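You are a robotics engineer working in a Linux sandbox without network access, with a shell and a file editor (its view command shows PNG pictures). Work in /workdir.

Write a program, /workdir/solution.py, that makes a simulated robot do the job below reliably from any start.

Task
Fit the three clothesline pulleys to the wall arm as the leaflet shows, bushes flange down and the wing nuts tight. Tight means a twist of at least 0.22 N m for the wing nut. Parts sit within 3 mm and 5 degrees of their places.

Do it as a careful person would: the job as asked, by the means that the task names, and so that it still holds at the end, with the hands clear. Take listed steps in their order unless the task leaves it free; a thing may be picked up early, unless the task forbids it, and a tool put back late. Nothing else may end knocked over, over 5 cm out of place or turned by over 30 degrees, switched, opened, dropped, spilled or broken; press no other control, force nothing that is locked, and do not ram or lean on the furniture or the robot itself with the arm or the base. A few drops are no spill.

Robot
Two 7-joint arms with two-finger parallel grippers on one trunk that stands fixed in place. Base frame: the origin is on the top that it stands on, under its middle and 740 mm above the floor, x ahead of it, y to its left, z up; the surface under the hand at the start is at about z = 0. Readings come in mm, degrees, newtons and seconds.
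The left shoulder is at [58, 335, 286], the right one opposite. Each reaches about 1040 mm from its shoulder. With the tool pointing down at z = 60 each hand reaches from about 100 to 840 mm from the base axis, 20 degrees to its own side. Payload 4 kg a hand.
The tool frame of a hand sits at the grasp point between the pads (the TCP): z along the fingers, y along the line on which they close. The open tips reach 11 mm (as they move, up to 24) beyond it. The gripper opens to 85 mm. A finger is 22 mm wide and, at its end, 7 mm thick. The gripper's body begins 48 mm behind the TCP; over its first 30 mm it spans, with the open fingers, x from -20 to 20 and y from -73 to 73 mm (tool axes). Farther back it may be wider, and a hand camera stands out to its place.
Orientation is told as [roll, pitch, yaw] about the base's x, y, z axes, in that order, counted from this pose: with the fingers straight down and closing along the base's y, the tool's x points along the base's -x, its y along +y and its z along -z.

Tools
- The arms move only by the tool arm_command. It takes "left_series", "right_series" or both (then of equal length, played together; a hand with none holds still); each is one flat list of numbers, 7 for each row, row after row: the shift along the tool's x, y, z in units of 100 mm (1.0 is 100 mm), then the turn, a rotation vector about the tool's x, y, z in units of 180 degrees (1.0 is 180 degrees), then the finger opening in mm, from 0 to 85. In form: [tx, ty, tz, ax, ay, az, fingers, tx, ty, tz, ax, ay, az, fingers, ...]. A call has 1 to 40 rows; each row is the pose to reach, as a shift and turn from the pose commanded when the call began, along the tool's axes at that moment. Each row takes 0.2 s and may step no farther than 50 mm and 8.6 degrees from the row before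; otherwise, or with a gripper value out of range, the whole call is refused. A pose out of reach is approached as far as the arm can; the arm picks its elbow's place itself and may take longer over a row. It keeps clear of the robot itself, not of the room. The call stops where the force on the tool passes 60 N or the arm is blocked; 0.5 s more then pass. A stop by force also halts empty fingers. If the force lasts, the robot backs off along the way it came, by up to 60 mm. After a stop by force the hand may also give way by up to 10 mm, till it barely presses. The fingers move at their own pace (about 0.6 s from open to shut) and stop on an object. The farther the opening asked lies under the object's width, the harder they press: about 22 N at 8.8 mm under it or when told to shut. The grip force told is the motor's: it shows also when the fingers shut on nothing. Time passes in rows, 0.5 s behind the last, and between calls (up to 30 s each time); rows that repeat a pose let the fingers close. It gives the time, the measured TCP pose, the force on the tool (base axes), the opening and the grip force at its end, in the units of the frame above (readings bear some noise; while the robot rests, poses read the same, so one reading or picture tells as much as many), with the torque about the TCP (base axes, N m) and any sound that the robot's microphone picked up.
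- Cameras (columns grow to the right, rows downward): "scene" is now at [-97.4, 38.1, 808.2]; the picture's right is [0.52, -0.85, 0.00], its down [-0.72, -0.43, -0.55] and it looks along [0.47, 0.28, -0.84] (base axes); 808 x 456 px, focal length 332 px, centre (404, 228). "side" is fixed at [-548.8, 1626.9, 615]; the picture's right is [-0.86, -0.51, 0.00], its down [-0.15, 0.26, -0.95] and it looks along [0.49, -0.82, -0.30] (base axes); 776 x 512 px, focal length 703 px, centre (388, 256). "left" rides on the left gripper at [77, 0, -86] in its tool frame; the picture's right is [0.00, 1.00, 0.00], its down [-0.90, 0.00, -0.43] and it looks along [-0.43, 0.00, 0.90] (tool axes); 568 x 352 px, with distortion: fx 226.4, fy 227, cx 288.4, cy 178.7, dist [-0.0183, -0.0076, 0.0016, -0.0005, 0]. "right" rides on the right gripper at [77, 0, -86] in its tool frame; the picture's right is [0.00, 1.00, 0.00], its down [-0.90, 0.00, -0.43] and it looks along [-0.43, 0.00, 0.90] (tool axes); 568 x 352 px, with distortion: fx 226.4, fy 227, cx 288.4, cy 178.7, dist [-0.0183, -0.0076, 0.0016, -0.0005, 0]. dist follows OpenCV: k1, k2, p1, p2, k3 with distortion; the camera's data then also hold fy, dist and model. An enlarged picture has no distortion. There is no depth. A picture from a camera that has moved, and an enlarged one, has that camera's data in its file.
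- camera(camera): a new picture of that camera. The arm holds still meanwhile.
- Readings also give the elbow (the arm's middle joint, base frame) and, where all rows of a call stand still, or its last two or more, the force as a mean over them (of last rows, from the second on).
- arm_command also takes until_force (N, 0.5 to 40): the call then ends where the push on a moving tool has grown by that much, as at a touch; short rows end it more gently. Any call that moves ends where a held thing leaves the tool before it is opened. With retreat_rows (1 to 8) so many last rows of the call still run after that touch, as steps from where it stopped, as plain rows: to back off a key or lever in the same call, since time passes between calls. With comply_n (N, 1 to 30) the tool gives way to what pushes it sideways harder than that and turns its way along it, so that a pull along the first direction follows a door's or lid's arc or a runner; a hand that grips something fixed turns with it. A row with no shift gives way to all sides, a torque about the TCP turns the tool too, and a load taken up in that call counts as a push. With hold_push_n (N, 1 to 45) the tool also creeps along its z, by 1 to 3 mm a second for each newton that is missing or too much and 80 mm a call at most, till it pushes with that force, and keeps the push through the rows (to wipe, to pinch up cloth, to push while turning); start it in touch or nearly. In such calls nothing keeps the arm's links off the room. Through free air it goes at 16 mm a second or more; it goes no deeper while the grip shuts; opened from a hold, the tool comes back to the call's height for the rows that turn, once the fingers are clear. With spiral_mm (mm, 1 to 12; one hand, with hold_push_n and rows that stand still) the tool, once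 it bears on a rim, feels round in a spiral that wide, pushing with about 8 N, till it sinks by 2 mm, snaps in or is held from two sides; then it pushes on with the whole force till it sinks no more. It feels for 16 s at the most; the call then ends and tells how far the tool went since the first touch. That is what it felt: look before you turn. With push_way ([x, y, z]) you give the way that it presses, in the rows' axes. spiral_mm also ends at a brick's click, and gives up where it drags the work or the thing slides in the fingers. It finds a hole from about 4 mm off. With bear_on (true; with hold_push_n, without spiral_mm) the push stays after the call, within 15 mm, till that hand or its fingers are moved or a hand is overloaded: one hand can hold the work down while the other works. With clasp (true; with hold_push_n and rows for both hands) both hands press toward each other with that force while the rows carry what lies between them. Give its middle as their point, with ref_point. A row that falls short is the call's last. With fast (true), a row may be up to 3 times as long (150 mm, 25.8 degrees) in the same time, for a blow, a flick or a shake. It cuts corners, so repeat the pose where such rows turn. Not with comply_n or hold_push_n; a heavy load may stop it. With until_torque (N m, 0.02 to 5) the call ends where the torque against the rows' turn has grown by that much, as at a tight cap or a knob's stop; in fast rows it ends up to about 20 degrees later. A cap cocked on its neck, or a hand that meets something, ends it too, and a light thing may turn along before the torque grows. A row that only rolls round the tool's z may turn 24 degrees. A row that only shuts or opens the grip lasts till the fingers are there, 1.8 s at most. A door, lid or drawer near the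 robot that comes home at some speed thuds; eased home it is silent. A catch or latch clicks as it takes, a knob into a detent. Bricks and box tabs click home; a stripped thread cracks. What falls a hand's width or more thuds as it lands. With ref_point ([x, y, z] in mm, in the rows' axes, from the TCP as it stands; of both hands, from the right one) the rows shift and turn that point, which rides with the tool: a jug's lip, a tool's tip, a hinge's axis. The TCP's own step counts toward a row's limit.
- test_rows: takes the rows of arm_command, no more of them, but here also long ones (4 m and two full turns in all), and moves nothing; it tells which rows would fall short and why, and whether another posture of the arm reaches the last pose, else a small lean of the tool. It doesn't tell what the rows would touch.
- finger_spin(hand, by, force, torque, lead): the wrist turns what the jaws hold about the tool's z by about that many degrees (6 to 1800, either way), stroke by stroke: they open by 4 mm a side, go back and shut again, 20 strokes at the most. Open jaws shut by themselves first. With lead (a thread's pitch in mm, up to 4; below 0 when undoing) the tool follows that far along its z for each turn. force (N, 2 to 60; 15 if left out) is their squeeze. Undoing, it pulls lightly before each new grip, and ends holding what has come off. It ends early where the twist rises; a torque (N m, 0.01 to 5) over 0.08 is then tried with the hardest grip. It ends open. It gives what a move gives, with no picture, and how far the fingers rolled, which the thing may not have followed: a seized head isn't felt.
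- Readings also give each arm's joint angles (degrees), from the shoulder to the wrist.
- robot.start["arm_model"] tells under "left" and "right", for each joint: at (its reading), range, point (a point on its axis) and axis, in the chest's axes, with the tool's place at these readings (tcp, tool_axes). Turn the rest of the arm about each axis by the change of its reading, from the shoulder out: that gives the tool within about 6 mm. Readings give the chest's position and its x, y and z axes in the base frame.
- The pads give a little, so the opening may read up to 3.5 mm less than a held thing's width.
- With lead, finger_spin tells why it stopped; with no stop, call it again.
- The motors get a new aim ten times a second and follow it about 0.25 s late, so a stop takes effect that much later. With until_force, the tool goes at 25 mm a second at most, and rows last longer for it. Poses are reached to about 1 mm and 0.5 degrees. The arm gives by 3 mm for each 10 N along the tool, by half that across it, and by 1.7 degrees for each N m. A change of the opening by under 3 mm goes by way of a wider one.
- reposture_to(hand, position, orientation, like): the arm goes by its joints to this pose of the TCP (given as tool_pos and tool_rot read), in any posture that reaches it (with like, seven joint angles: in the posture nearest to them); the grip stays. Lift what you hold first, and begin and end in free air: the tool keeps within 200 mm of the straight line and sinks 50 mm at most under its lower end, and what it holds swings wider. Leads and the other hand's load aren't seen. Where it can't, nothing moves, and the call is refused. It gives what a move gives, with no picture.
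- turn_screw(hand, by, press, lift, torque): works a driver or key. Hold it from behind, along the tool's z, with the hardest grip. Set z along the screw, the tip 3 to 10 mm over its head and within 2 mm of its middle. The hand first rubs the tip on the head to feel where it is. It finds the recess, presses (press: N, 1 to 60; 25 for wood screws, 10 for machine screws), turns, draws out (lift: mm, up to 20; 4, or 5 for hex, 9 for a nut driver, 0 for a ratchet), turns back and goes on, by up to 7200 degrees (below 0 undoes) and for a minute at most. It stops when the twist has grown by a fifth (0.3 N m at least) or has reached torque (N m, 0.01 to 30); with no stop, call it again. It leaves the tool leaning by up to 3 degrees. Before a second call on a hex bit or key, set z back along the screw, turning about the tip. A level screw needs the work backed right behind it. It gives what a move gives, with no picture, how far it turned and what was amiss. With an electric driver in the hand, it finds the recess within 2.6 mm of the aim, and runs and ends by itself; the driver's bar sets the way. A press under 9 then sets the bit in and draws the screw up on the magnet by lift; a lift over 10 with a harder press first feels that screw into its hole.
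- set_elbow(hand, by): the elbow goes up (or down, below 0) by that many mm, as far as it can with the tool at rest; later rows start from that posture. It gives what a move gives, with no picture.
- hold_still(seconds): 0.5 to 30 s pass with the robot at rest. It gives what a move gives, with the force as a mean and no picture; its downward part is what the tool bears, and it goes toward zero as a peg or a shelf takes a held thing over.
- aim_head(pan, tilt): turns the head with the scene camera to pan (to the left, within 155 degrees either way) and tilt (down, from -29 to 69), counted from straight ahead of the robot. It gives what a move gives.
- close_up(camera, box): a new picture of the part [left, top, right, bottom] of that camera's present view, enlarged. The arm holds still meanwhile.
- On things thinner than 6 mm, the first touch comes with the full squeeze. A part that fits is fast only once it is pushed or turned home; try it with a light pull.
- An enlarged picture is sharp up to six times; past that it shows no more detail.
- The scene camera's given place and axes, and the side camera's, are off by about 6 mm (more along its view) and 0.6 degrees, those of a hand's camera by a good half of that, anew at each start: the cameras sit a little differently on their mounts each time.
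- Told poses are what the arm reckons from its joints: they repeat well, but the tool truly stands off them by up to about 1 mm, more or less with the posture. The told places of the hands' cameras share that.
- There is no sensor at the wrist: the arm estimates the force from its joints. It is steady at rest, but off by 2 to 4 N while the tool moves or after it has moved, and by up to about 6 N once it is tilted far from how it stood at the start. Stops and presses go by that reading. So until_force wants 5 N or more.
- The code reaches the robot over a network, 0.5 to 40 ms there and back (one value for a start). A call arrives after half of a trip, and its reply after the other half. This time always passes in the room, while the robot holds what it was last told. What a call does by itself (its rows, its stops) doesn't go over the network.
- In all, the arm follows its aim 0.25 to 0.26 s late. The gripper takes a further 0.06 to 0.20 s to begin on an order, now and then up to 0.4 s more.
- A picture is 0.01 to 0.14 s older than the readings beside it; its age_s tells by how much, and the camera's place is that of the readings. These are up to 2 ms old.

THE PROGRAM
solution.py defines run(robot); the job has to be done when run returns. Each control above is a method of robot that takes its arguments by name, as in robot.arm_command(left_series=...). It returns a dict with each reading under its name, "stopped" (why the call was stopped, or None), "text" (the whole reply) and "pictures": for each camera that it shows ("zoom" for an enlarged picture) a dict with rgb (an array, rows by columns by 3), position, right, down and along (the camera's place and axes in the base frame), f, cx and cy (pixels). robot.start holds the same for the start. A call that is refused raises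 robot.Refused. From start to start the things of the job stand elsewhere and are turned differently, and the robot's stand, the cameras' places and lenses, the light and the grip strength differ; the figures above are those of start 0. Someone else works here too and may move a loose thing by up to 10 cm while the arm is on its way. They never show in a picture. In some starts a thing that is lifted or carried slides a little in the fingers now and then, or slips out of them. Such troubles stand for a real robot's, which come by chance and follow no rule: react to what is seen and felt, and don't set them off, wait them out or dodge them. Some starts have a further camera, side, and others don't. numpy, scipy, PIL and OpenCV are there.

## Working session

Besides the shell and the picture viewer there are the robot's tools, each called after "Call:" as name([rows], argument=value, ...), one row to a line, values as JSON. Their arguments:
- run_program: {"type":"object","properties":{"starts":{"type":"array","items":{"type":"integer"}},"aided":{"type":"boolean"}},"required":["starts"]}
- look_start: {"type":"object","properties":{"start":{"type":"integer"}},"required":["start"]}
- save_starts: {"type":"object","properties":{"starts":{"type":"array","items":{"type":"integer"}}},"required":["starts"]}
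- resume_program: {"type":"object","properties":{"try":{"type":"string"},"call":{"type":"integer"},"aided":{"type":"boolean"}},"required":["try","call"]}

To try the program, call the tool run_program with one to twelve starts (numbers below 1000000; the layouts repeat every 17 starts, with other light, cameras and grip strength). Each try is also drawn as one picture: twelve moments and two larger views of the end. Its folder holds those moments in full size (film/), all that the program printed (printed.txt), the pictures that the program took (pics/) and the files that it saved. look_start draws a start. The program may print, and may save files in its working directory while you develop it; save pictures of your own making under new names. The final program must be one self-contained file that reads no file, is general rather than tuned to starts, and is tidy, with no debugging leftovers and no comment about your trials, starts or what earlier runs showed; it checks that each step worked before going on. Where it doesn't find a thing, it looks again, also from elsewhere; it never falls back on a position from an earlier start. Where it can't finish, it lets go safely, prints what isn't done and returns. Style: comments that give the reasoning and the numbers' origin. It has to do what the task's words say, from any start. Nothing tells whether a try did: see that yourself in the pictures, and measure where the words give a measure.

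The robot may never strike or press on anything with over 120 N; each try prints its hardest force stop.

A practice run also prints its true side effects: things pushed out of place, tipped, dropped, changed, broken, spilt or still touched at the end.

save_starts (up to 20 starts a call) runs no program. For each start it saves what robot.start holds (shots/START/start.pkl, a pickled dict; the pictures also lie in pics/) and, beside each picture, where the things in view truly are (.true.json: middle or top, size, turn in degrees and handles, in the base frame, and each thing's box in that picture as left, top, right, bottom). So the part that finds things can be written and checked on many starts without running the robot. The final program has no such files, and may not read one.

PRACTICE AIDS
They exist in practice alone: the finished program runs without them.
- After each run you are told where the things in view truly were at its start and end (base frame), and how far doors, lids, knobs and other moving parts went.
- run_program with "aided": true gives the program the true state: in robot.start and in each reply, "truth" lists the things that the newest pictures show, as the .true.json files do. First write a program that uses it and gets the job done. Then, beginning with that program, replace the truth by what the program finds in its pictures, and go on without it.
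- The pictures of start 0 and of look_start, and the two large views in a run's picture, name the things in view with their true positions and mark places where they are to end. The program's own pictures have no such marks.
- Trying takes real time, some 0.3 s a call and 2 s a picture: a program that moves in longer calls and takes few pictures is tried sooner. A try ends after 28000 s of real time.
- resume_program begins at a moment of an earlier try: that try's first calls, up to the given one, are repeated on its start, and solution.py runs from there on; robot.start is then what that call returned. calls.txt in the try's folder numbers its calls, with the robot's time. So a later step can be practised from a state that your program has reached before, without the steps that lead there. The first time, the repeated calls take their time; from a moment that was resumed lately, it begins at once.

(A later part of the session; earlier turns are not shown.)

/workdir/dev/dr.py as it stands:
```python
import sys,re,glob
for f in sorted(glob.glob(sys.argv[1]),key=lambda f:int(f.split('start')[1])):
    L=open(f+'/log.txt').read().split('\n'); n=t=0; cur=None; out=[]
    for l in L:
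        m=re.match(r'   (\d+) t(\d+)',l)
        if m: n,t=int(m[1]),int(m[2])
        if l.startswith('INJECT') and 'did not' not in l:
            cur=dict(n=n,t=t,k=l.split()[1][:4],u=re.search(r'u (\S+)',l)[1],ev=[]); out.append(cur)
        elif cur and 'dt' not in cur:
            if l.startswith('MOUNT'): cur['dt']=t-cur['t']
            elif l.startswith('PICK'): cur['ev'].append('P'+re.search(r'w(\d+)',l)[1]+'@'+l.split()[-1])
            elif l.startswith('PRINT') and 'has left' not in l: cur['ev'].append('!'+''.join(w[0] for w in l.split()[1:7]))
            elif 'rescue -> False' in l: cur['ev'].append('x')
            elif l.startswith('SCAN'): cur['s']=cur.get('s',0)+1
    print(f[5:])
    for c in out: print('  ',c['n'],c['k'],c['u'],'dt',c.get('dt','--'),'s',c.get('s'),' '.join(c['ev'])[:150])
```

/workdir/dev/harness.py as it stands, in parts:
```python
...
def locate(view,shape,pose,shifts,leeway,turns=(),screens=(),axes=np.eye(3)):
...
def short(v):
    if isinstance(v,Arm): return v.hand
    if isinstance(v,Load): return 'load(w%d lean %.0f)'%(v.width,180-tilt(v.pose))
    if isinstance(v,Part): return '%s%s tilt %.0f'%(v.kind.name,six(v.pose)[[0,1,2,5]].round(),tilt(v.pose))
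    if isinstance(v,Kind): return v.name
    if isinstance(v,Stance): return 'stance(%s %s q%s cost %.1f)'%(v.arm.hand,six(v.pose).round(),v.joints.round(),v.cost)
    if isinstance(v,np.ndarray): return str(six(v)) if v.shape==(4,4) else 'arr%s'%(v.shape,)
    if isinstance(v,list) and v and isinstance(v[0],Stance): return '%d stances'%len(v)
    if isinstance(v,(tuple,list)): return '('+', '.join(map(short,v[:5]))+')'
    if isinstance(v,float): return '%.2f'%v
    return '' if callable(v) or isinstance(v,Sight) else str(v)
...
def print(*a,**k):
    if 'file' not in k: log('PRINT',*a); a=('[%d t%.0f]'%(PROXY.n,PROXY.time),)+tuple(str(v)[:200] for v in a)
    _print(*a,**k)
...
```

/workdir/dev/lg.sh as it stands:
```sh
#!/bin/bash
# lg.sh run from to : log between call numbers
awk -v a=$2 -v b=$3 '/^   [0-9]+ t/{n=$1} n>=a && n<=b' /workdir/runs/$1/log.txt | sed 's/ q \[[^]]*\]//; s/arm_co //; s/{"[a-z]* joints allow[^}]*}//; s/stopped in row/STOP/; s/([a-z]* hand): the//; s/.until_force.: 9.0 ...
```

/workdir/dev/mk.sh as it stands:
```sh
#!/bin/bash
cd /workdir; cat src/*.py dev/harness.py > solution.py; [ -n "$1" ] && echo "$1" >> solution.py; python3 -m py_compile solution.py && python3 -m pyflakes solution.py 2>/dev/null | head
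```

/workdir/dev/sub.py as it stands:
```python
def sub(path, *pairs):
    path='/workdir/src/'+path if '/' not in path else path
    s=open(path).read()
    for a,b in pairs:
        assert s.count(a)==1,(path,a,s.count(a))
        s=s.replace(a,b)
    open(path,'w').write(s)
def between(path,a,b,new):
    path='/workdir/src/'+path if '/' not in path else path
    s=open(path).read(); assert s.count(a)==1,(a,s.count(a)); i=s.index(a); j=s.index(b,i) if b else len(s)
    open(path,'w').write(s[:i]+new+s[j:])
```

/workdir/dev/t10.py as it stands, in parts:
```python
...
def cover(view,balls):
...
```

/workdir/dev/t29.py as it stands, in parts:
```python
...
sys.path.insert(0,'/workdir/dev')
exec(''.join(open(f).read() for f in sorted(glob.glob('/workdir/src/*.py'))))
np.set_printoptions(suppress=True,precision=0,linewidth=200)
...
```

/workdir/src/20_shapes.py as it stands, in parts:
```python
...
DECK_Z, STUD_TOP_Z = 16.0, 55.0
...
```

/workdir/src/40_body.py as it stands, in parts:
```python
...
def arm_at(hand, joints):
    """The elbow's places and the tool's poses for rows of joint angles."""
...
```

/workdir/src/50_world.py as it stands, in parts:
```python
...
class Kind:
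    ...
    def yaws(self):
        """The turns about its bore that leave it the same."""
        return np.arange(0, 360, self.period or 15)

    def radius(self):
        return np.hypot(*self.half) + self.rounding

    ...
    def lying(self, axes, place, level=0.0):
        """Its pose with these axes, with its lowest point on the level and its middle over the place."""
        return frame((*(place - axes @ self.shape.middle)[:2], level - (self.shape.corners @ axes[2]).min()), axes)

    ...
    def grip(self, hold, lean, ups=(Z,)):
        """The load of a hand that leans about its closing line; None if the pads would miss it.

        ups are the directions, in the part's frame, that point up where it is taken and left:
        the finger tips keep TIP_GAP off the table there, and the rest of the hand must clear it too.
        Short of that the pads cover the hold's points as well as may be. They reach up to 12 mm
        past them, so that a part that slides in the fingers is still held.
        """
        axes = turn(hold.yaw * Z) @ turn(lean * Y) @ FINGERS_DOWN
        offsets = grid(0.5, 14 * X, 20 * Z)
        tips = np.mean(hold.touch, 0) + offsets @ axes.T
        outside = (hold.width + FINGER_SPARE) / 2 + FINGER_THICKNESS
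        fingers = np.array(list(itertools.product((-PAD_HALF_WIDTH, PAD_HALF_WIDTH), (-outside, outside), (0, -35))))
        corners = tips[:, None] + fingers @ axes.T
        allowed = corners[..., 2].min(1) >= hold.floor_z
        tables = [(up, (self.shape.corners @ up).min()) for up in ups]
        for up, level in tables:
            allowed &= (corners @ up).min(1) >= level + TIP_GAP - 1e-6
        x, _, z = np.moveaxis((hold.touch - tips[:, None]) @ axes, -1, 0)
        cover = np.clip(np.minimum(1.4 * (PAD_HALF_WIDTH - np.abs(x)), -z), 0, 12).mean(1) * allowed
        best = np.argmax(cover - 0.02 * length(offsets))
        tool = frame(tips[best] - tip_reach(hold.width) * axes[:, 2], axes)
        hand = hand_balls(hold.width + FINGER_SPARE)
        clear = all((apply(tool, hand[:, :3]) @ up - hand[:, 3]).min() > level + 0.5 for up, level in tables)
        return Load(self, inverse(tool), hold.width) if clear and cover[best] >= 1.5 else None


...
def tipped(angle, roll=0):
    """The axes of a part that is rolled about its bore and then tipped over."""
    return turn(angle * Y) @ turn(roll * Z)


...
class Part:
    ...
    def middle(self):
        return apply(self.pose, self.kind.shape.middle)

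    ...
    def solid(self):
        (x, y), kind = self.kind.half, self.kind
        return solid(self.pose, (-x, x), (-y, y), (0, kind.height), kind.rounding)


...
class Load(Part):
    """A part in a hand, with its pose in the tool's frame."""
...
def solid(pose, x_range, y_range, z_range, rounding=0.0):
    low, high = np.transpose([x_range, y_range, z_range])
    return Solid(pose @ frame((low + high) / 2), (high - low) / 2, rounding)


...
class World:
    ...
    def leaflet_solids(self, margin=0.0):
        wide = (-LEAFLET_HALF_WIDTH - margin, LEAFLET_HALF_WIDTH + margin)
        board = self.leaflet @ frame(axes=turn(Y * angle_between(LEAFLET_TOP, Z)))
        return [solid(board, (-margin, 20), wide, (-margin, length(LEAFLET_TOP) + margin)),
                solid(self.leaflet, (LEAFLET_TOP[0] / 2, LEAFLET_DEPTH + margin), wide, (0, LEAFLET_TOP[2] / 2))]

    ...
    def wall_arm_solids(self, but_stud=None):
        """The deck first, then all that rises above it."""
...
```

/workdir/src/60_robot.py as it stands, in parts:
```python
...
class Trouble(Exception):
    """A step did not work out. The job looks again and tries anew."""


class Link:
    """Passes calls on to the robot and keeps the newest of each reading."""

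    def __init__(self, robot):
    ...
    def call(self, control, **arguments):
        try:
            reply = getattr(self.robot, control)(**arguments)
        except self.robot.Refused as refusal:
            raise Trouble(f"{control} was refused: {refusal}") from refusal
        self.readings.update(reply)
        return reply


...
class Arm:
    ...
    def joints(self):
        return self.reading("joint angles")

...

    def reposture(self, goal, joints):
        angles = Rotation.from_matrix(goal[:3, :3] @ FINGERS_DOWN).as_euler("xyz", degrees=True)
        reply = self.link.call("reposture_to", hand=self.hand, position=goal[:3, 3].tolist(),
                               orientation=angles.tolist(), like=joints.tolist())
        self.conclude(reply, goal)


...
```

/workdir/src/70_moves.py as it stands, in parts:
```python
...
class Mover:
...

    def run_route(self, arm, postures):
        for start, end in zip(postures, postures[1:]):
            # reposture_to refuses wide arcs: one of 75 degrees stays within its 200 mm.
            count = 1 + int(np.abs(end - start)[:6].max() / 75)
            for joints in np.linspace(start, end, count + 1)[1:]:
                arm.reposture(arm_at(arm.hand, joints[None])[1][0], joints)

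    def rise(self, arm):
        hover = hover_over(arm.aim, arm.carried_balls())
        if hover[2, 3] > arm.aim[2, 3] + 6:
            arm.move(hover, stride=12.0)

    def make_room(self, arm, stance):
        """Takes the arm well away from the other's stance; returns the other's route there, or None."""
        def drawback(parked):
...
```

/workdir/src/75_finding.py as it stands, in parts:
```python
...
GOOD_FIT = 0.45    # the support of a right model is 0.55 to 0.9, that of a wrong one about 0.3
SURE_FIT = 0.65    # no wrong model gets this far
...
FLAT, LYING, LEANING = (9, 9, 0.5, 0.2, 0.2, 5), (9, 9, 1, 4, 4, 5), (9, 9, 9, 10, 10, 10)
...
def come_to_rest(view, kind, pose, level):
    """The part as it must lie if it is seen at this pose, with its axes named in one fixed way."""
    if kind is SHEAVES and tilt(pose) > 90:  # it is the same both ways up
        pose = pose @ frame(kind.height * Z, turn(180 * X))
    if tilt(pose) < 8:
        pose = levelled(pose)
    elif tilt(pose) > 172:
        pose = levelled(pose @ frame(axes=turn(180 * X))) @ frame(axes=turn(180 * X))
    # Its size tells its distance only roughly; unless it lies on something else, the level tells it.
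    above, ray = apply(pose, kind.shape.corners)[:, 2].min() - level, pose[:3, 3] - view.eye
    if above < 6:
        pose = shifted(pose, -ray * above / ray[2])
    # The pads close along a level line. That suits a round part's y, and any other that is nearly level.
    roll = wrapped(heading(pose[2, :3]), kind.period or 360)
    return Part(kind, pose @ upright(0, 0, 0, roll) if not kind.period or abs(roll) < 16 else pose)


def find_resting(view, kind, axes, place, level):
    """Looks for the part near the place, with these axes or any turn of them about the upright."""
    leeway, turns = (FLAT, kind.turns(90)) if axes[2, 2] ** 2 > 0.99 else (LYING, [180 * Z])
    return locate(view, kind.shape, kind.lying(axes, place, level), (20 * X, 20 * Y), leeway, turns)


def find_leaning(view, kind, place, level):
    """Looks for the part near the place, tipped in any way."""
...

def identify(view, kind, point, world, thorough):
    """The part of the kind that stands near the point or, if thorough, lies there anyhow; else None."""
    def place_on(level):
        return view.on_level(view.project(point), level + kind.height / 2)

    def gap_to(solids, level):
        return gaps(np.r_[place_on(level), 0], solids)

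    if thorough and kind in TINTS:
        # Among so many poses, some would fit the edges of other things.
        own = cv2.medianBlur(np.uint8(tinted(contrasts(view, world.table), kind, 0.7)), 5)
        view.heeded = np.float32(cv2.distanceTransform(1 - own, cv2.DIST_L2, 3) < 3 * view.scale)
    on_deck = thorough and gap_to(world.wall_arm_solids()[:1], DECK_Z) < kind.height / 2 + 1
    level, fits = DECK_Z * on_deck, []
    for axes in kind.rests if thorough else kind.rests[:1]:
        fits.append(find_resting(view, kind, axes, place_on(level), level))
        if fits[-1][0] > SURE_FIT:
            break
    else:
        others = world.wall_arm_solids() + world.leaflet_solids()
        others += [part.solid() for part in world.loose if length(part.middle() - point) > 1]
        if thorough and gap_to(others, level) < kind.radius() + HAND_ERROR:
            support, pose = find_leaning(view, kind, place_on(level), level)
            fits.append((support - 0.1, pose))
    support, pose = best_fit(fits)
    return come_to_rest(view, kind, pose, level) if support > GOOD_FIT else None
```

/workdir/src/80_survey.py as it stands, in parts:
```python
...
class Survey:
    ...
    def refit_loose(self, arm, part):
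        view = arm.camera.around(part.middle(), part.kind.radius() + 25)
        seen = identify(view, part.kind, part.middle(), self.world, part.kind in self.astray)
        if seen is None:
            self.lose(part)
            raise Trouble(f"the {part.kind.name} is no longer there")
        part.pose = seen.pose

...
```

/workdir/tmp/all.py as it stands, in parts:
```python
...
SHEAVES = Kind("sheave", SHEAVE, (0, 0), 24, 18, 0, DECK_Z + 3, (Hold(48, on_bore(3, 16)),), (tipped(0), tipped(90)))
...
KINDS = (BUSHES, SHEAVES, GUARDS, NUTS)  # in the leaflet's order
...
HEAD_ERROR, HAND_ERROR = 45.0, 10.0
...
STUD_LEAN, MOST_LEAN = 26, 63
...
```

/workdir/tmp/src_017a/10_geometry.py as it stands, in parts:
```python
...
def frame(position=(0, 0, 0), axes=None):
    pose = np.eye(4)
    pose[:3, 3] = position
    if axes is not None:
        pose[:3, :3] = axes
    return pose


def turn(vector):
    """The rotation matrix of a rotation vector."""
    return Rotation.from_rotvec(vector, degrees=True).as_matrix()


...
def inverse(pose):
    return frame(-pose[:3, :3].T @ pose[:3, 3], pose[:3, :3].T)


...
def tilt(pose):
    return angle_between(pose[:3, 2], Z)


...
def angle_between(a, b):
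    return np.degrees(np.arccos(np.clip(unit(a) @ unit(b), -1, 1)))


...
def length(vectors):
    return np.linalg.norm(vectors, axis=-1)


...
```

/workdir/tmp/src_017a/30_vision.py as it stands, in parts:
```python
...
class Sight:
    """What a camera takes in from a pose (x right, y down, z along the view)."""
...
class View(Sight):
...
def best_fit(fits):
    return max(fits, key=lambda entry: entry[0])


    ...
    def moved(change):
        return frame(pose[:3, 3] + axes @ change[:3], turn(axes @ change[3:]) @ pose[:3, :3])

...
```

View /workdir/tmp/show.png

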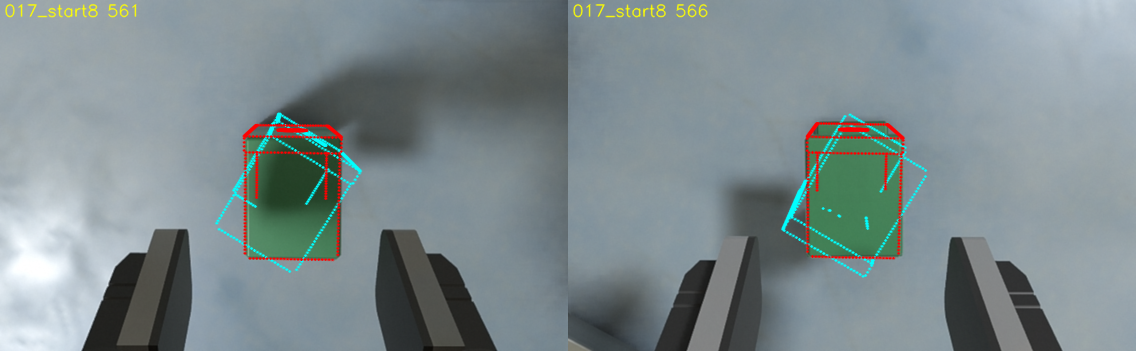

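```bash
cd /workdir; dev/lg.sh 017_start14 686 768 200 | grep -v "clue\|locate\|SCAN\|TRAVEL\|travel ->" | head -90
```

```text
 686 t1538 r 1 [281.0,47.9,119.7] [0.0,5.7,120.1] F [0.3,-1.8,1.5] T 0.07 op 0.0 
PRINT the wing nut has left the right hand
LOSE wing nut[282. 46. 96. 120.] tilt 6
 687 t1539 r 1 [281.0,47.9,119.7] [0.0,5.7,120.1] F [0.2,-1.7,1.2] T 0.07 op 55.3 
STEP at call 687 real 3427 cpu 470 [3,3,3] [array([ 0.2,0.1,-5.5]),array([-0.4,1. ,-3.2])] loose 2
SEARCH wing nut
 688 t1547 repost r 0 [209.8,230.2,379.7] [0.0,0.1,-164.8] F [-0.7,0.7,-1.4] T 0.02 op 55.3 
 identify -> wing nut[331. 101. 9. 11.] tilt 97 6.5s
 find_leaning -> (0.36,[192.96 269.03 8.28 106.49 -46.72 79.54]) 54.2s
 identify -> None 60.2s
 find_leaning -> (0.26,[228.42 198.28 13.01 80.16 47.12 -98. ]) 54.4s
 identify -> None 60.4s
RESCUE wing nut[331. 101. 9. 11.] tilt 97
PICK (right,load(w41 lean 66),11.37,arr(3,3)) wing nut[331. 101. 9. 11.] tilt 97
 694 t1617 repost r 0 [328.7,183.4,239.7] [3.7,26.3,-179.8] F [0.9,0.7,-0.3] T 0.0 op 55.3 
 695 t1619 repost r 0 [311.1,97.9,116.6] [-0.2,31.1,-169.5] F [0.4,1.1,0.3] T 0.17 op 55.3 
 identify -> wing nut[331. 103. 9. 11.] tilt 99 6.2s
 699 t1631 r 20 {f} [310.5,99.2,25.4] [0.3,32.5,-169.3] F [1.1,-0.1,0.8] T 0.27 op 55.3 
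 700 t1632 r 1 [309.9,99.1,26.0] [-0.3,32.5,-169.6] F [0.2,1.2,3.5] T 0.09 op 0.0 
LOSE wing nut[331. 103. 9. 11.] tilt 99
PRINT the fingers did not close on the wing nut
 701 t1634 r 1 [310.9,99.1,25.8] [0.2,32.4,-169.3] F [1.4,0.4,0.1] T 0.15 op 55.3 
 702 t1636 r 8 [310.7,98.6,117.6] [0.2,32.4,-169.3] F [0.0,0.0,0.7] T 0.21 op 55.3 
STEP at call 702 real 3824 cpu 608 [3,3,3] [array([ 0.2,0.1,-5.5]),array([-0.4,1. ,-3.2])] loose 2
SEARCH wing nut
 703 t1643 repost r 0 [336.3,-0.6,380.4] [0.0,0.2,170.0] F [-0.4,-0.2,-0.7] T 0.07 op 55.3 
 identify -> wing nut[361. 92. 9. 32.] tilt 97 6.1s
RESCUE wing nut[361. 92. 9. 32.] tilt 97
PICK (right,load(w41 lean 66),11.42,arr(3,3)) wing nut[361. 92. 9. 32.] tilt 97
 707 t1654 repost r 0 [461.8,5.0,261.2] [34.3,-3.2,-95.1] F [0.3,0.7,-0.6] T 0.12 op 55.3 
 708 t1658 repost r 0 [343.0,81.2,116.3] [-0.3,-31.6,32.4] F [1.3,0.8,1.3] T 0.23 op 55.3 
 identify -> wing nut[361. 92. 10. 32.] tilt 99 5.2s
 712 t1669 r 20 {f} [344.1,81.2,25.6] [0.0,-33.2,32.1] F [1.4,0.8,2.2] T 0.16 op 55.3 
 713 t1670 r 1 [342.5,81.0,26.0] [0.0,-33.4,32.5] F [-0.5,-0.2,1.9] T 0.2 op 0.0 
LOSE wing nut[361. 92. 10. 32.] tilt 99
PRINT the fingers did not close on the wing nut
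 714 t1672 r 1 [342.8,81.3,25.2] [0.0,-33.4,32.5] F [0.6,0.4,-0.2] T 0.13 op 54.7 
 715 t1674 r 8 [342.8,81.2,117.9] [0.0,-33.4,32.5] F [0.8,-0.1,1.0] T 0.09 op 54.7 
STEP at call 715 real 3896 cpu 623 [3,3,3] [array([ 0.2,0.1,-5.5]),array([-0.4,1. ,-3.2])] loose 2
SEARCH wing nut
 716 t1681 repost r 0 [474.6,-6.3,269.5] [38.1,-3.6,-97.6] F [1.1,0.3,0.0] T 0.05 op 54.7 
 717 t1684 repost r 0 [336.5,-0.3,380.2] [-0.2,-0.1,170.1] F [1.3,-0.1,-1.0] T 0.1 op 54.7 
 identify -> wing nut[368. 103. 9. 107.] tilt 98 3.3s
RESCUE wing nut[368. 103. 9. 107.] tilt 98
PICK (right,load(w41 lean 66),11.70,arr(3,3)) wing nut[368. 103. 9. 107.] tilt 98
 721 t1698 repost r 0 [374.3,83.1,116.4] [-0.3,32.5,-73.6] F [-1.0,0.9,1.2] T 0.1 op 54.7 
 identify -> wing nut[370. 103. 9. 106.] tilt 99 6.0s
 725 t1710 r 20 {f} [375.6,82.3,25.6] [-0.3,32.5,-73.6] F [-0.5,1.3,1.3] T 0.16 op 54.7 
 726 t1712 r 1 [375.7,82.3,26.2] [-0.1,32.8,-73.4] F [0.0,0.4,1.3] T 0.19 op 11.2 STOP 1 held thing left the tool; the commanded pose is now the measured one 
PRINT the right arm did not get there: STOP 1 held thing left the tool; the commanded pose is now the measured one
 727 t1713 r 1 [376.0,82.2,26.1] [-0.1,32.8,-73.4] F [-0.9,1.1,0.3] T 0.14 op 54.7 
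 728 t1715 r 8 [376.3,82.0,117.0] [-0.1,32.8,-73.4] F [-0.1,-0.2,0.7] T 0.09 op 54.7 
STEP at call 728 real 3977 cpu 636 [3,3,3] [array([ 0.2,0.1,-5.5]),array([-0.4,1. ,-3.2])] loose 3
SEARCH wing nut
RESCUE wing nut[370. 103. 9. 106.] tilt 99
PICK (right,load(w41 lean 66),11.77,arr(3,3)) wing nut[370. 103. 9. 106.] tilt 99
 729 t1716 repost r 0 [376.2,82.3,177.5] [0.0,32.8,-73.4] F [-0.3,1.3,1.4] T 0.07 op 54.7 
 730 t1726 repost r 0 [375.3,83.1,117.0] [0.1,-32.5,106.3] F [-1.2,-0.8,1.6] T 0.09 op 54.7 
 identify -> wing nut[363. 113. 9. 71.] tilt 99 3.6s
 734 t1734 repost r 0 [355.8,92.6,117.3] [0.0,-33.1,70.8] F [-0.5,0.5,1.8] T 0.16 op 54.7 
 identify -> wing nut[362. 112. 10. 71.] tilt 99 3.6s
 738 t1743 r 20 {f} [354.3,92.6,25.5] [0.0,-33.1,70.8] F [0.5,0.4,1.4] T 0.24 op 54.7 
 739 t1744 r 1 [355.0,92.7,26.0] [0.0,-33.5,70.8] F [-0.5,-0.3,2.0] T 0.16 op 0.0 
LOSE wing nut[362. 112. 10. 71.] tilt 99
PRINT the fingers did not close on the wing nut
 740 t1746 r 1 [354.8,92.3,25.9] [0.0,-33.5,70.8] F [-0.1,0.4,1.0] T 0.1 op 55.3 
 741 t1748 r 8 [355.2,92.7,117.8] [0.0,-33.6,70.8] F [-0.4,0.8,1.0] T 0.16 op 55.6 
STEP at call 741 real 4033 cpu 644 [3,3,3] [array([ 0.2,0.1,-5.5]),array([-0.4,1. ,-3.2])] loose 2
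SEARCH wing nut
 742 t1754 repost r 0 [259.1,185.1,284.7] [-21.9,-37.5,147.2] F [0.1,-0.2,0.9] T 0.03 op 55.6 
 743 t1758 repost r 0 [336.3,-0.7,380.3] [-0.1,-0.1,169.9] F [0.0,0.0,-0.7] T 0.06 op 55.6 
 identify -> wing nut[377. 123. 9. -10.] tilt 99 6.3s
RESCUE wing nut[377. 123. 9. -10.] tilt 99
PICK (right,load(w41 lean 66),11.89,arr(3,3)) wing nut[377. 123. 9. -10.] tilt 99
 747 t1772 repost r 0 [356.3,126.8,117.4] [0.1,-32.9,-10.0] F [1.1,-0.2,-0.1] T 0.18 op 55.6 
 identify -> wing nut[376. 124. 10. -10.] tilt 99 4.8s
 751 t1783 r 20 {f} [355.2,128.3,25.2] [-0.2,-33.6,-9.9] F [-0.1,0.5,0.3] T 0.11 op 55.6 
 752 t1784 r 1 [355.5,127.5,26.1] [-0.1,-33.6,-9.6] F [-0.9,-0.2,0.6] T 0.17 op 0.0 
LOSE wing nut[376. 124. 10. -10.] tilt 99
PRINT the fingers did not close on the wing nut
 753 t1785 r 1 [355.6,127.6,26.1] [-0.1,-33.6,-9.6] F [0.5,-0.2,-0.1] T 0.18 op 55.6 
 754 t1788 r 8 [355.1,127.8,117.3] [0.0,-33.6,-9.6] F [0.2,0.5,-0.5] T 0.03 op 55.6 
STEP at call 754 real 4108 cpu 659 [3,3,3] [array([ 0.2,0.1,-5.5]),array([-0.4,1. ,-3.2])] loose 2
SEARCH wing nut
 755 t1795 repost r 0 [449.2,-148.2,380.0] [0.0,0.2,-155.1] F [-1.6,-0.6,0.3] T 0.2 op 55.6 
 identify -> wing nut[391. 115. 12. 27.] tilt 119 6.1s
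RESCUE wing nut[391. 115. 12. 27.] tilt 119
PICK (right,load(w41 lean 72),19.67,arr(3,3)) wing nut[391. 115. 12. 27.] tilt 119
 759 t1806 repost r 0 [553.0,-132.7,283.2] [43.8,-27.1,-98.2] F [1.5,-0.9,0.3] T 0.0 op 55.6 
 760 t1810 repost r 0 [373.4,106.0,115.6] [-0.1,-46.6,27.4] F [1.9,1.1,1.1] T 0.15 op 55.6 
```

```bash
cd /workdir; python3 dev/dr.py 'runs/017_*' | grep -i "start\|wing"
```

```text
017_start0
   542 wing 0.90 dt 115 s 6 P41@119 P41@120 P41@0
   613 wing 0.66 dt 240 s 7 P41@130 !twninl P41@0
017_start1
017_start3
   566 wing 0.85 dt 143 s 6 P41@119 P41@120 P41@0
   637 wing 0.97 dt 409 s 7 x P41@0
017_start5
017_start6
017_start7
   575 wing 0.75 dt 144 s 7 P17@99 P41@99 P41@0
   652 wing 0.38 dt 103 s 4 P41@117 P41@0
   713 wing 0.77 dt 41 s 2 P41@0
017_start8
017_start11
   499 wing 0.76 dt 109 s 7 P41@119 !rwrifn P41@119 P41@0
   576 wing 0.25 dt 112 s 6 P41@119 P41@120 P41@0
   648 wing 0.98 dt -- s 10 x !nwncbb x !nwncbb x !nwncbb x !nwncbb P21@47 !twninl x !nwncbb x !nwncbb x !nwncbb !Ndwnos !er4c1
017_start12
   486 wing 0.43 dt 124 s 8 P41@119 !rwrifn P41@119 !rwrifn P41@119 P41@0
   570 wing 0.45 dt 47 s 4 P41@0
017_start13
017_start14
   683 wing 0.44 dt 325 s 14 P41@97 !tfdnco P41@97 !tfdnco P41@98 !tradng P41@99 !tfdnco P41@99 !tfdnco P41@119 P41@0
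   807 wing 0.20 dt 142 s 8 P41@119 P41@120 !rwrifn P41@119 P41@0
017_start16
   522 wing 0.90 dt 188 s 8 P41@99 !tfdnco P27@119 P41@119 P41@0
   632 wing 0.23 dt 28 s 2 P41@0
```

```bash
cd /workdir; cat > dev/t30.py <<'E'
import sys,glob
src=''.join(open(f).read() for f in sorted(glob.glob('/workdir/src/*.py')))
src=src.replace("        return Load(self, inverse(tool), hold.width) if clear","        global COVER; COVER=cover[best]\n        return Load(self, inverse(tool), hold.width) if clear")
exec(src)
for kind in KINDS:
  for ri,rest0 in enumerate(kind.rests):
    pose=come_to_rest(Sight(frame((0,0,300)),200,np.zeros(2),np.array([10,10])),kind,kind.lying(rest0,0*X),0).pose
    for rest in kind.rests[:2]:
        out=[]
        for hold, lean in itertools.product(kind.holds, range(-180, 180, 6)):
            wrist = turn(hold.yaw * Z) @ turn(lean * Y) @ Z
            axes = rest
            if rest is kind.rests[0]:
                slack = np.clip(lean - np.clip(lean, -25, 25), -kind.slack, kind.slack)
                axes = tipped(-slack, -hold.yaw)
            ups = [max((lie[2] @ turn(yaw * Z) for yaw in kind.yaws()), key=wrist.dot) for lie in (pose[:3, :3], axes)]
            leans = np.array([angle_between(up, wrist) for up in ups])
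            load = leans.max() < MOST_LEAN and kind.grip(hold, lean, ups)
            if load and lean>=0: out.append('w%d %d(%.0f,%.0f)c%.1f'%(hold.width,lean,*leans,COVER))
        if ri: print(kind.name,'tilt %.0f'%tilt(pose),'->','up' if rest is kind.rests[0] else 'side',' '.join(out))
E
python3 dev/t30.py
```

```text
bush tilt 103 -> up w15 54(49,25)c2.3 w15 60(43,30)c1.8 w15 66(37,36)c2.0 w15 72(31,42)c2.5 w15 78(25,48)c3.5 w15 84(19,54)c4.0 w15 90(13,60)c5.0 w24 54(49,25)c2.0 w24 60(43,30)c2.0 w24 66(37,36)c2.0 w24 72(31,42)c2.5 w24 78(25,48)c3.5 w24 84(19,54)c4.9 w24 90(13,60)c5.0
bush tilt 103 -> side w15 54(49,49)c2.3 w15 60(43,43)c1.8 w15 66(37,37)c2.0 w15 72(31,31)c2.5 w15 78(25,25)c3.5 w15 84(19,19)c4.0 w15 90(13,13)c5.0 w15 96(7,7)c5.5 w15 102(1,1)c5.0 w15 108(5,5)c3.5 w15 114(11,11)c2.4 w15 120(17,17)c1.6 w24 54(49,49)c9.0 w24 60(43,43)c8.5 w24 66(37,37)c8.5 w24 72(31,31)c8.5 w24 78(25,25)c9.0 w24 84(19,19)c9.0 w24 90(13,13)c9.5 w24 96(7,7)c10.0 w24 102(1,1)c10.5 w24 108(5,5)c10.0 w24 114(11,11)c9.5 w24 120(17,17)c9.0 w24 126(23,23)c9.0 w24 132(29,29)c8.5 w24 138(35,35)c8.5 w24 144(41,41)c8.5 w24 150(47,47)c9.0 w24 156(53,53)c9.1 w24 162(59,59)c9.5
bush tilt 180 -> up 
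bush tilt 180 -> side w24 132(48,29)c8.5 w24 138(42,35)c8.5 w24 144(36,41)c8.5 w24 150(30,47)c9.0 w24 156(24,53)c9.1 w24 162(18,59)c9.5
sheave tilt 90 -> up w48 42(48,25)c9.3 w48 48(42,25)c8.6 w48 54(36,25)c8.0 w48 60(30,25)c7.5 w48 66(24,26)c7.1 w48 72(18,32)c6.7 w48 78(12,38)c6.5 w48 84(6,44)c6.3 w48 90(0,50)c6.3 w48 96(6,56)c6.3 w48 102(12,62)c6.5
sheave tilt 90 -> side w48 42(48,48)c9.3 w48 48(42,42)c8.6 w48 54(36,36)c8.0 w48 60(30,30)c7.5 w48 66(24,24)c7.1 w48 72(18,18)c6.7 w48 78(12,12)c6.5 w48 84(6,6)c6.3 w48 90(0,0)c6.3 w48 96(6,6)c6.3 w48 102(12,12)c6.5 w48 108(18,18)c6.7 w48 114(24,24)c7.1 w48 120(30,30)c7.5 w48 126(36,36)c8.0 w48 132(42,42)c8.6 w48 138(48,48)c9.3 w48 144(54,54)c10.1 w48 150(60,60)c10.9
guard tilt 90 -> up w63 42(48,26)c5.8 w63 48(42,32)c5.6 w63 54(36,38)c5.4 w63 60(30,44)c5.4 w63 66(24,50)c5.6 w63 72(18,56)c5.7 w63 78(12,62)c6.0
guard tilt 90 -> side w63 42(48,48)c5.8 w63 48(42,42)c5.6 w63 54(36,36)c5.4 w63 60(30,30)c5.4 w63 66(24,24)c5.6 w63 72(18,18)c5.7 w63 78(12,12)c6.0 w63 84(6,6)c6.2 w63 90(0,0)c6.3 w63 96(6,6)c6.2 w63 102(12,12)c6.0 w63 108(18,18)c5.7 w63 114(24,24)c5.6 w63 120(30,30)c5.4 w63 126(36,36)c5.4 w63 132(42,42)c5.6 w63 138(48,48)c5.8 w63 144(54,54)c6.1 w63 150(60,60)c6.6
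guard tilt 180 -> up 
guard tilt 180 -> side w63 132(48,42)c4.3 w63 138(42,48)c4.2 w63 144(36,54)c4.3 w63 150(30,60)c4.5
guard tilt 90 -> up w28 36(54,25)c10.5 w28 42(48,26)c10.8 w28 48(42,32)c11.1 w28 54(36,38)c11.5 w28 60(30,44)c11.9 w28 66(24,50)c12.0 w28 72(18,56)c12.0 w28 78(12,62)c12.0
guard tilt 90 -> side 
wing nut tilt 120 -> up w41 72(48,42)c1.7 w41 90(30,60)c1.5
wing nut tilt 120 -> side w41 72(48,48)c1.7 w41 78(42,42)c1.5 w41 84(36,36)c1.6 w41 90(30,30)c1.5 w41 96(24,24)c1.8 w41 102(18,18)c2.0 w41 108(12,12)c2.5 w41 114(6,6)c2.5 w41 120(0,0)c3.0 w41 126(6,6)c2.5 w41 132(12,12)c2.0 w41 138(18,18)c2.0 w41 144(24,24)c1.6 w41 150(30,30)c1.6 w41 156(36,36)c1.5 w41 162(42,42)c1.7 w41 174(54,54)c1.6
wing nut tilt 99 -> up w41 54(45,25)c3.2 w41 60(39,30)c3.2 w41 66(33,36)c3.5 w41 72(27,42)c3.5 w41 78(21,48)c4.0 w41 84(15,54)c4.5 w41 90(9,60)c4.6
wing nut tilt 99 -> side w41 72(27,48)c1.7 w41 78(21,42)c1.5 w41 84(15,36)c1.6 w41 90(9,30)c1.5 w41 96(3,24)c1.8 w41 102(3,18)c2.0 w41 108(9,12)c2.5 w41 114(15,6)c2.0 w41 120(21,0)c3.0 w41 126(27,6)c2.5 w41 132(33,12)c2.0 w41 138(39,18)c2.0 w41 144(45,24)c1.6 w41 150(51,30)c1.6 w41 156(57,36)c1.5 w41 162(63,42)c1.7
wing nut tilt 99 -> up w41 54(45,25)c3.2 w41 60(39,30)c3.2 w41 66(33,36)c3.5 w41 72(27,42)c3.5 w41 78(21,48)c4.0 w41 84(15,54)c4.5 w41 90(9,60)c4.6
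wing nut tilt 99 -> side w41 72(27,48)c1.7 w41 78(21,42)c1.5 w41 84(15,36)c1.6 w41 90(9,30)c1.5 w41 96(3,24)c1.8 w41 102(3,18)c2.0 w41 108(9,12)c2.5 w41 114(15,6)c2.0 w41 120(21,0)c3.0 w41 126(27,6)c2.5 w41 132(33,12)c2.0 w41 138(39,18)c2.0 w41 144(45,24)c1.6 w41 150(51,30)c1.6 w41 156(57,36)c1.5 w41 162(63,42)c1.7
wing nut tilt 49 -> up w18 0(49,0)c5.0 w18 6(43,6)c4.0 w18 12(37,12)c3.0 w18 18(31,18)c3.0 w18 24(25,24)c3.0 w18 30(19,25)c4.5 w18 36(13,25)c5.5 w18 42(7,25)c6.2 w18 48(1,25)c6.5 w18 54(5,25)c7.0 w18 60(11,30)c6.8 w18 66(17,36)c6.6 w18 72(23,42)c6.5 w18 78(29,48)c6.3 w18 84(35,54)c6.2 w18 90(41,60)c6.5
wing nut tilt 49 -> side 
```

```bash
cd /workdir; for s in 5 6 11 13 14; do echo == $s; grep -n -B7 "PRINT no posture" runs/017_start$s/log.txt | grep -v "locate\|clue" | sed 's/ q \[[^]]*\]//; s/  */ /g' | cut -c1-170 | head -16; done
```

```text
== 5
875- identify -> guard[ 311. 94. 36. -141.] tilt 180 3.2s
876-SCAN left
877- 412 t768 close_up {'camera': 'left', 'box': [0, 0, 568, 352]}
878-TRAVEL ()
879:PRINT no posture with a free way to it reaches the place
== 6
256- 117 t248 close_up {'camera': 'left', 'box': [217, 104, 358, 192]}
259- identify -> bush[388. 58. 28. -53.] tilt 102 2.2s
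260-SCAN left
261- 118 t248 close_up {'camera': 'left', 'box': [0, 0, 568, 352]}
262-TRAVEL ()
263:PRINT no posture with a free way to it reaches the place
== 11
202- find_leaning -> (0.57, [406.19 209.41 11.58 133.73 72.66 -17.68]) 26.3s
203- identify -> bush[ 406. 209. 12. -150.] tilt 102 28.9s
204-SCAN left
205- 89 t156 close_up {'camera': 'left', 'box': [0, 0, 568, 352]}
206-TRAVEL ()
207:PRINT no posture with a free way to it reaches the place
== 13
598- 292 t566 close_up {'camera': 'right', 'box': [175, 109, 354, 220]}
601- identify -> sheave[173. 284. 24. 156.] tilt 90 1.2s
602-SCAN right
603- 293 t566 close_up {'camera': 'right', 'box': [0, 0, 568, 352]}
604-TRAVEL ()
605:PRINT no posture with a free way to it reaches the place
== 14
321- 148 t283 close_up {'camera': 'left', 'box': [222, 100, 355, 182]}
324- identify -> bush[230. 76. 12. 105.] tilt 102 2.3s
325-SCAN left
326- 149 t283 close_up {'camera': 'left', 'box': [0, 0, 568, 352]}
327-TRAVEL ()
328:PRINT no posture with a free way to it reaches the place
--
337- 153 t298 close_up {'camera': 'left', 'box': [226, 122, 352, 200]}
340- identify -> bush[230. 77. 12. 105.] tilt 101 2.3s
341-SCAN left
342- 154 t298 close_up {'camera': 'left', 'box': [0, 0, 568, 352]}
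343-TRAVEL ()
344:PRINT no posture with a free way to it reaches the place
--
390- 173 t353 close_up {'camera': 'left', 'box': [225, 113, 354, 193]}
393- identify -> bush[230. 77. 12. 105.] tilt 102 2.5s
```

```bash
cd /workdir; cp -r src tmp/src_018; python3 - <<'E'
import sys; sys.path.insert(0,'dev')
from sub import *
sub('60_robot.py',('''    """A step did not work out. The job looks again and tries anew."""
''','''    """A step did not work out. The job looks again and tries anew."""


class Refusal(Trouble):
    """The robot would not take a call, and nothing has moved."""
'''),('raise Trouble(f"{control} was refused','raise Refusal(f"{control} was refused'))
between('70_moves.py','    def run_route(self, arm, postures):','    def rise(self','''    def run_route(self, arm, postures):
        for start, end in zip(postures, postures[1:]):
            # reposture_to refuses wide arcs: one of 75 degrees stays within its 200 mm. With a
            # load it also refuses some wide turns of the wrist, which it then takes in halves.
            try:
                if np.abs(end - start)[:6].max() < 75:
                    arm.reposture(end)
                    continue
            except Refusal:
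                if np.abs(end - start).max() < 30:
                    raise
            self.run_route(arm, [start, (start + end) / 2, end])

''')
sub('60_robot.py',('''    def reposture(self, goal, joints):
''','''    def reposture(self, joints):
        goal = arm_at(self.hand, joints[None])[1][0]
'''))
sub('75_finding.py',('''    if kind is SHEAVES and tilt(pose) > 90:  # it''','''    if kind is SHEAVES and tilt(pose) > 100:  # it'''),
('''def identify(view, kind, point, world, thorough):
    """The part of the kind that stands near the point or, if thorough, lies there anyhow; else None."""
''','''def identify(view, kind, point, world, thorough, known=None):
    """The part of the kind that stands near the point or, if thorough, lies there anyhow; else None.

    From some sides two ways of lying look alike, so the pose that it was known to have gets a lead.
    """
'''),
('''    level, fits = DECK_Z * on_deck, []
    for axes in kind.rests if thorough else kind.rests[:1]:
        fits.append(find_resting(view, kind, axes, place_on(level), level))
        if fits[-1][0] > SURE_FIT:
            break
    else:
        others = world.wall_arm_solids() + world.leaflet_solids()
        others += [part.solid() for part in world.loose if length(part.middle() - point) > 1]
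        if thorough and gap_to(others, level) < kind.radius() + HAND_ERROR:
            support, pose = find_leaning(view, kind, place_on(level), level)
            fits.append((support - 0.1, pose))
    support, pose = best_fit(fits)
    return come_to_rest(view, kind, pose, level) if support > GOOD_FIT else None
''','''    level = DECK_Z * on_deck

    def fits():
        """Each fit as (support, pose, lead over the others), the likeliest and quickest first."""
        if known is not None and tilt(known) > 1:
            yield *locate(view, kind.shape, known, (12 * X, 12 * Y), LEANING, 6 * np.eye(3)), 0.1
        for axes in kind.rests if thorough else kind.rests[:1]:
            yield *find_resting(view, kind, axes, place_on(level), level), 0
        others = world.wall_arm_solids() + world.leaflet_solids()
        others += [part.solid() for part in world.loose if length(part.middle() - point) > 1]
        if thorough and gap_to(others, level) < kind.radius() + HAND_ERROR:
            yield *find_leaning(view, kind, place_on(level), level), -0.1

    least, found = GOOD_FIT, None
    for support, pose, lead in fits():
        if support > GOOD_FIT and support + lead > least:
            least, found = support + lead, come_to_rest(view, kind, pose, level)
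        if least > SURE_FIT:
            break
    return found
'''))
sub('80_survey.py',('part.kind in self.astray)\n        if seen','part.kind in self.astray, part.pose)\n        if seen'))
E
cat dev/scans.py | head -60; ls dev
```

```text
from dbg import *
NAMES={'bush':'flanged bush','sheave':'pulley sheave','guard':'line guard','wing nut':'wing nut'}
def records(path):
    out=[]
    with open(path,'rb') as f:
        while True:
            try: out.append(pickle.load(f))
            except EOFError: return out
def picture(folder,n):
    calls=[int(l.split()[0]) for l in open(folder+'/calls.txt') if 'close_up' in l]
    files=sorted(glob.glob(folder+'/pics/*_zoom.png'),key=lambda p:int(os.path.basename(p).split('_')[0]))
    p=files[len(files)-len(calls)+calls.index(n)] if len(files)<=len(calls) else files[calls.index(n)]
    j=json.load(open(p[:-3]+'json')); j['rgb']=cv2.imread(p)[...,::-1].copy(); return j
def view_of(folder,rec):
    v=View(picture(folder,rec['n']),rec['mounting']); v.blocked=cv2.imdecode(rec['blocked'],0); return v
def all_scans(pattern='runs/015_*'):
    return [(f,r) for f in sorted(glob.glob(pattern)) for r in records(f+'/scans.pkl')]
if __name__=='__main__':
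    S=all_scans(); print(len(S))
    ims=[]
    for f in sorted({f for f,_ in S}):
        rs=[r for g,r in S if g==f]
        print(f,len(rs),[r['n'] for r in rs][:20])
        ims.append(view_of(f,rs[0]).rgb)
    cv2.imwrite('tmp/scans.png',np.vstack([np.hstack(ims[k:k+2]) for k in range(0,6,2)])[...,::-1])
aim.py
aim2.py
base0.py
dbg.py
det1.py
det2.py
det3.py
det4.py
det5.py
dev.py
dr.py
drops.py
e1.py
e10.py
e2.py
e3.py
e4.py
e5.py
e6.py
e7.py
e8.py
e9.py
fake.py
geo.py
geo2.py
harness.py
held.py
ik1.py
ik2.py
lay.py
lg.sh
load.py
mk.sh
moves.py
pl.sh
reg.py
scans.py
shapefit.py
sheet.py
show.py
sub.py
t1.py
t10.py
t11.py
t12.py
t13.py
t14.py
t15.py
t16.py
t17.py
t18.py
t2.py
t20.py
t21.py
t22.py
t23.py
t24.py
t25.py
t26.py
t27.py
t28.py
t29.py
t3.py
t30.py
t4.py
t5.py
t6.py
t7.py
t8.py
t9.py
tw.py
vis0.py
x0.py
x1.py
```

```bash
cd /workdir; python3 - <<'E'
import sys; sys.path.insert(0,'dev')
from sub import *
sub('75_finding.py',('known, (12 * X, 12 * Y), LEANING, 6 * np.eye(3)), 0.1','known, (16 * X, 16 * Y), LYING, [12 * Z]), 0.1'))
E
cat dev/fake.py | head -80; time python3 dev/fake.py 0 4 2>&1 | tail -8
```

```text
__name__='x'
exec(open('/workdir/dev/lay.py').read())
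class Fake:
    class Refused(Exception): pass
    def __init__(s,k):
        s.start=pickle.load(open(f'/workdir/shots/{k}/start.pkl','rb')); s.r={a:b for a,b in s.start.items() if a!='pictures'}; s.t=0; s.n=0; s.width=0; s.sw={}
    def T(s,h): return frame(s.r[h+'_tool_pos'],Rotation.from_euler('xyz',s.r[h+'_tool_rot'],degrees=True).as_matrix()@FINGERS_DOWN)
    def set(s,h,T,q):
        s.r[h+'_tool_pos']=T[:3,3]; s.r[h+'_tool_rot']=Rotation.from_matrix(T[:3,:3]@FINGERS_DOWN).as_euler('xyz',degrees=True); s.r[h+'_joint angles']=q; s.r[h+'_elbow']=arm_at(h,q[None])[0][0]
    def hold_still(s,seconds): s.t+=seconds; return s.r
    def reposture_to(s,hand,position,orientation,like):
        q=np.array(like); s.t+=.7+abs(q-s.r[hand+'_joint angles']).max()/20; s.n+=1; s.set(hand,arm_at(hand,q[None])[1][0],q); return s.r
    def arm_command(s,**k):
        h='left' if 'left_series' in k else 'right'; rows=np.array(k[h+'_series']).reshape(-1,7); assert len(rows)<=40; l=rows[-1]; s.t+=.5+.2*len(rows)
        T=s.T(h)@frame(l[:3]*100,turn(l[3:6]*180)); Q=np.vstack([joints_for(h,T[None],w) for w in(0,-30,30)])
        q0=np.array(s.r[h+'_joint angles']); s.set(h,T,Q[abs(Q-q0)[:,:6].max(1).argmin()]); s.r[h+'_opening']=max(l[6],s.width-1); return s.r
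def dry(k,tumble=None):
    rb=Fake(k); job=Job(rb); w=job.world; T=things(k); out=[]
    w.loose=[part_of(t) for t in T if t['name'] in NAMES]
    for p in w.loose:
        if not p.kind.period: p.pose=upright(*p.pose[:2,3])
    w.wall_arm=arm_of([t for t in T if t['name']=='wall arm'][0]); w.leaflet=leaf_of([t for t in T if t['name']=='leaflet'][0]); w.doubt=HAND_ERROR; w.wall_arm_sure=True
    sv=job.survey; v=sv.block_robot(View(rb.start['pictures']['scene'])); w.table=find_table([v])[1]
    for a in job.arms: a.camera.calibrated=True; a.move(shifted(a.aim,Z*(372-a.aim[2,3])))
    if tumble: tumble(w)
    for name in 'scan search refit_wall_arm refit_load refit_loose follow_nut'.split(): setattr(sv,name,lambda *a:None)
    sv.find_on_stud=lambda arm,i,part,*a:part.pose
    def mw(): w.wall_arm_sure=True
    sv.measure_wall_arm=mw
    def wrap(o,name,before=None,after=None):
        f=getattr(o,name)
        def g(*a):
            if before: before(*a)
            r=f(*a)
            if after: after(r,*a)
            return r
        setattr(o,name,g)
    wrap(job,'pick',lambda way,part:(setattr(rb,'width',way.load.width),out.append('%s%s%s%s'%(part.kind.name[0],way.arm.hand[0].upper(),round(180-tilt(way.load.pose)) or '','' if part.stands() else '@%d'%tilt(part.pose)))))
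    wrap(job,'put_down',None,lambda *a:out.append('>'))
    wrap(job.mover,'make_room',lambda *a:out.append('.'))
    last=[0]
    def bs(r):
        if r.any(): rb.width=54; last[0]=r; out.append('SHIFT%s'%r[:2])
    wrap(job.planner,'best_shift',None,bs)
    def sw(r):
        if r: w.wall_arm=shifted(w.wall_arm,last[0])
    wrap(job,'shift_wall_arm',None,sw)
    def tighten(i):
        if job.shift_wall_arm(): return
        rb.width=0; st=job.mover.travel(job.planner.turning_stances(job.arms,i)); w.tight.add(i); out.append('T%s(%.0f)'%(st.arm.hand[0].upper(),st.cost))
    job.tighten=tighten
    t=time.time(); job.work()
    for a in job.arms: job.withdraw(a)
    print(k,'robot %.0f s, cpu %.0f'%(rb.t,time.time()-t),'OK' if len(w.tight)==3 else 'FAIL',' '.join(out).replace(' >','>').replace(' .','.'),flush=True); return job
if sys.argv[0].endswith('fake.py'):
    for k in (map(int,sys.argv[1:]) if sys.argv[1:] else range(17)): dry(k)
0 robot 338 s, cpu 10 OK bL bR. bR25. sL. sL sL gL gL gL5 wL TL(0) wL. TL(0) wL TL(0)
4 robot 411 s, cpu 16 OK bR bL5. bL10 sL sL5 sL10 gL5 gR. gL25. SHIFT[30. 10.] wL5 TL(0) wL TL(0) wL17. TL(4)
real	0m27.096s
user	0m26.840s
sys	0m0.144s
```

```bash
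cd /workdir; dev/mk.sh ""
```

```text
(no output)
```

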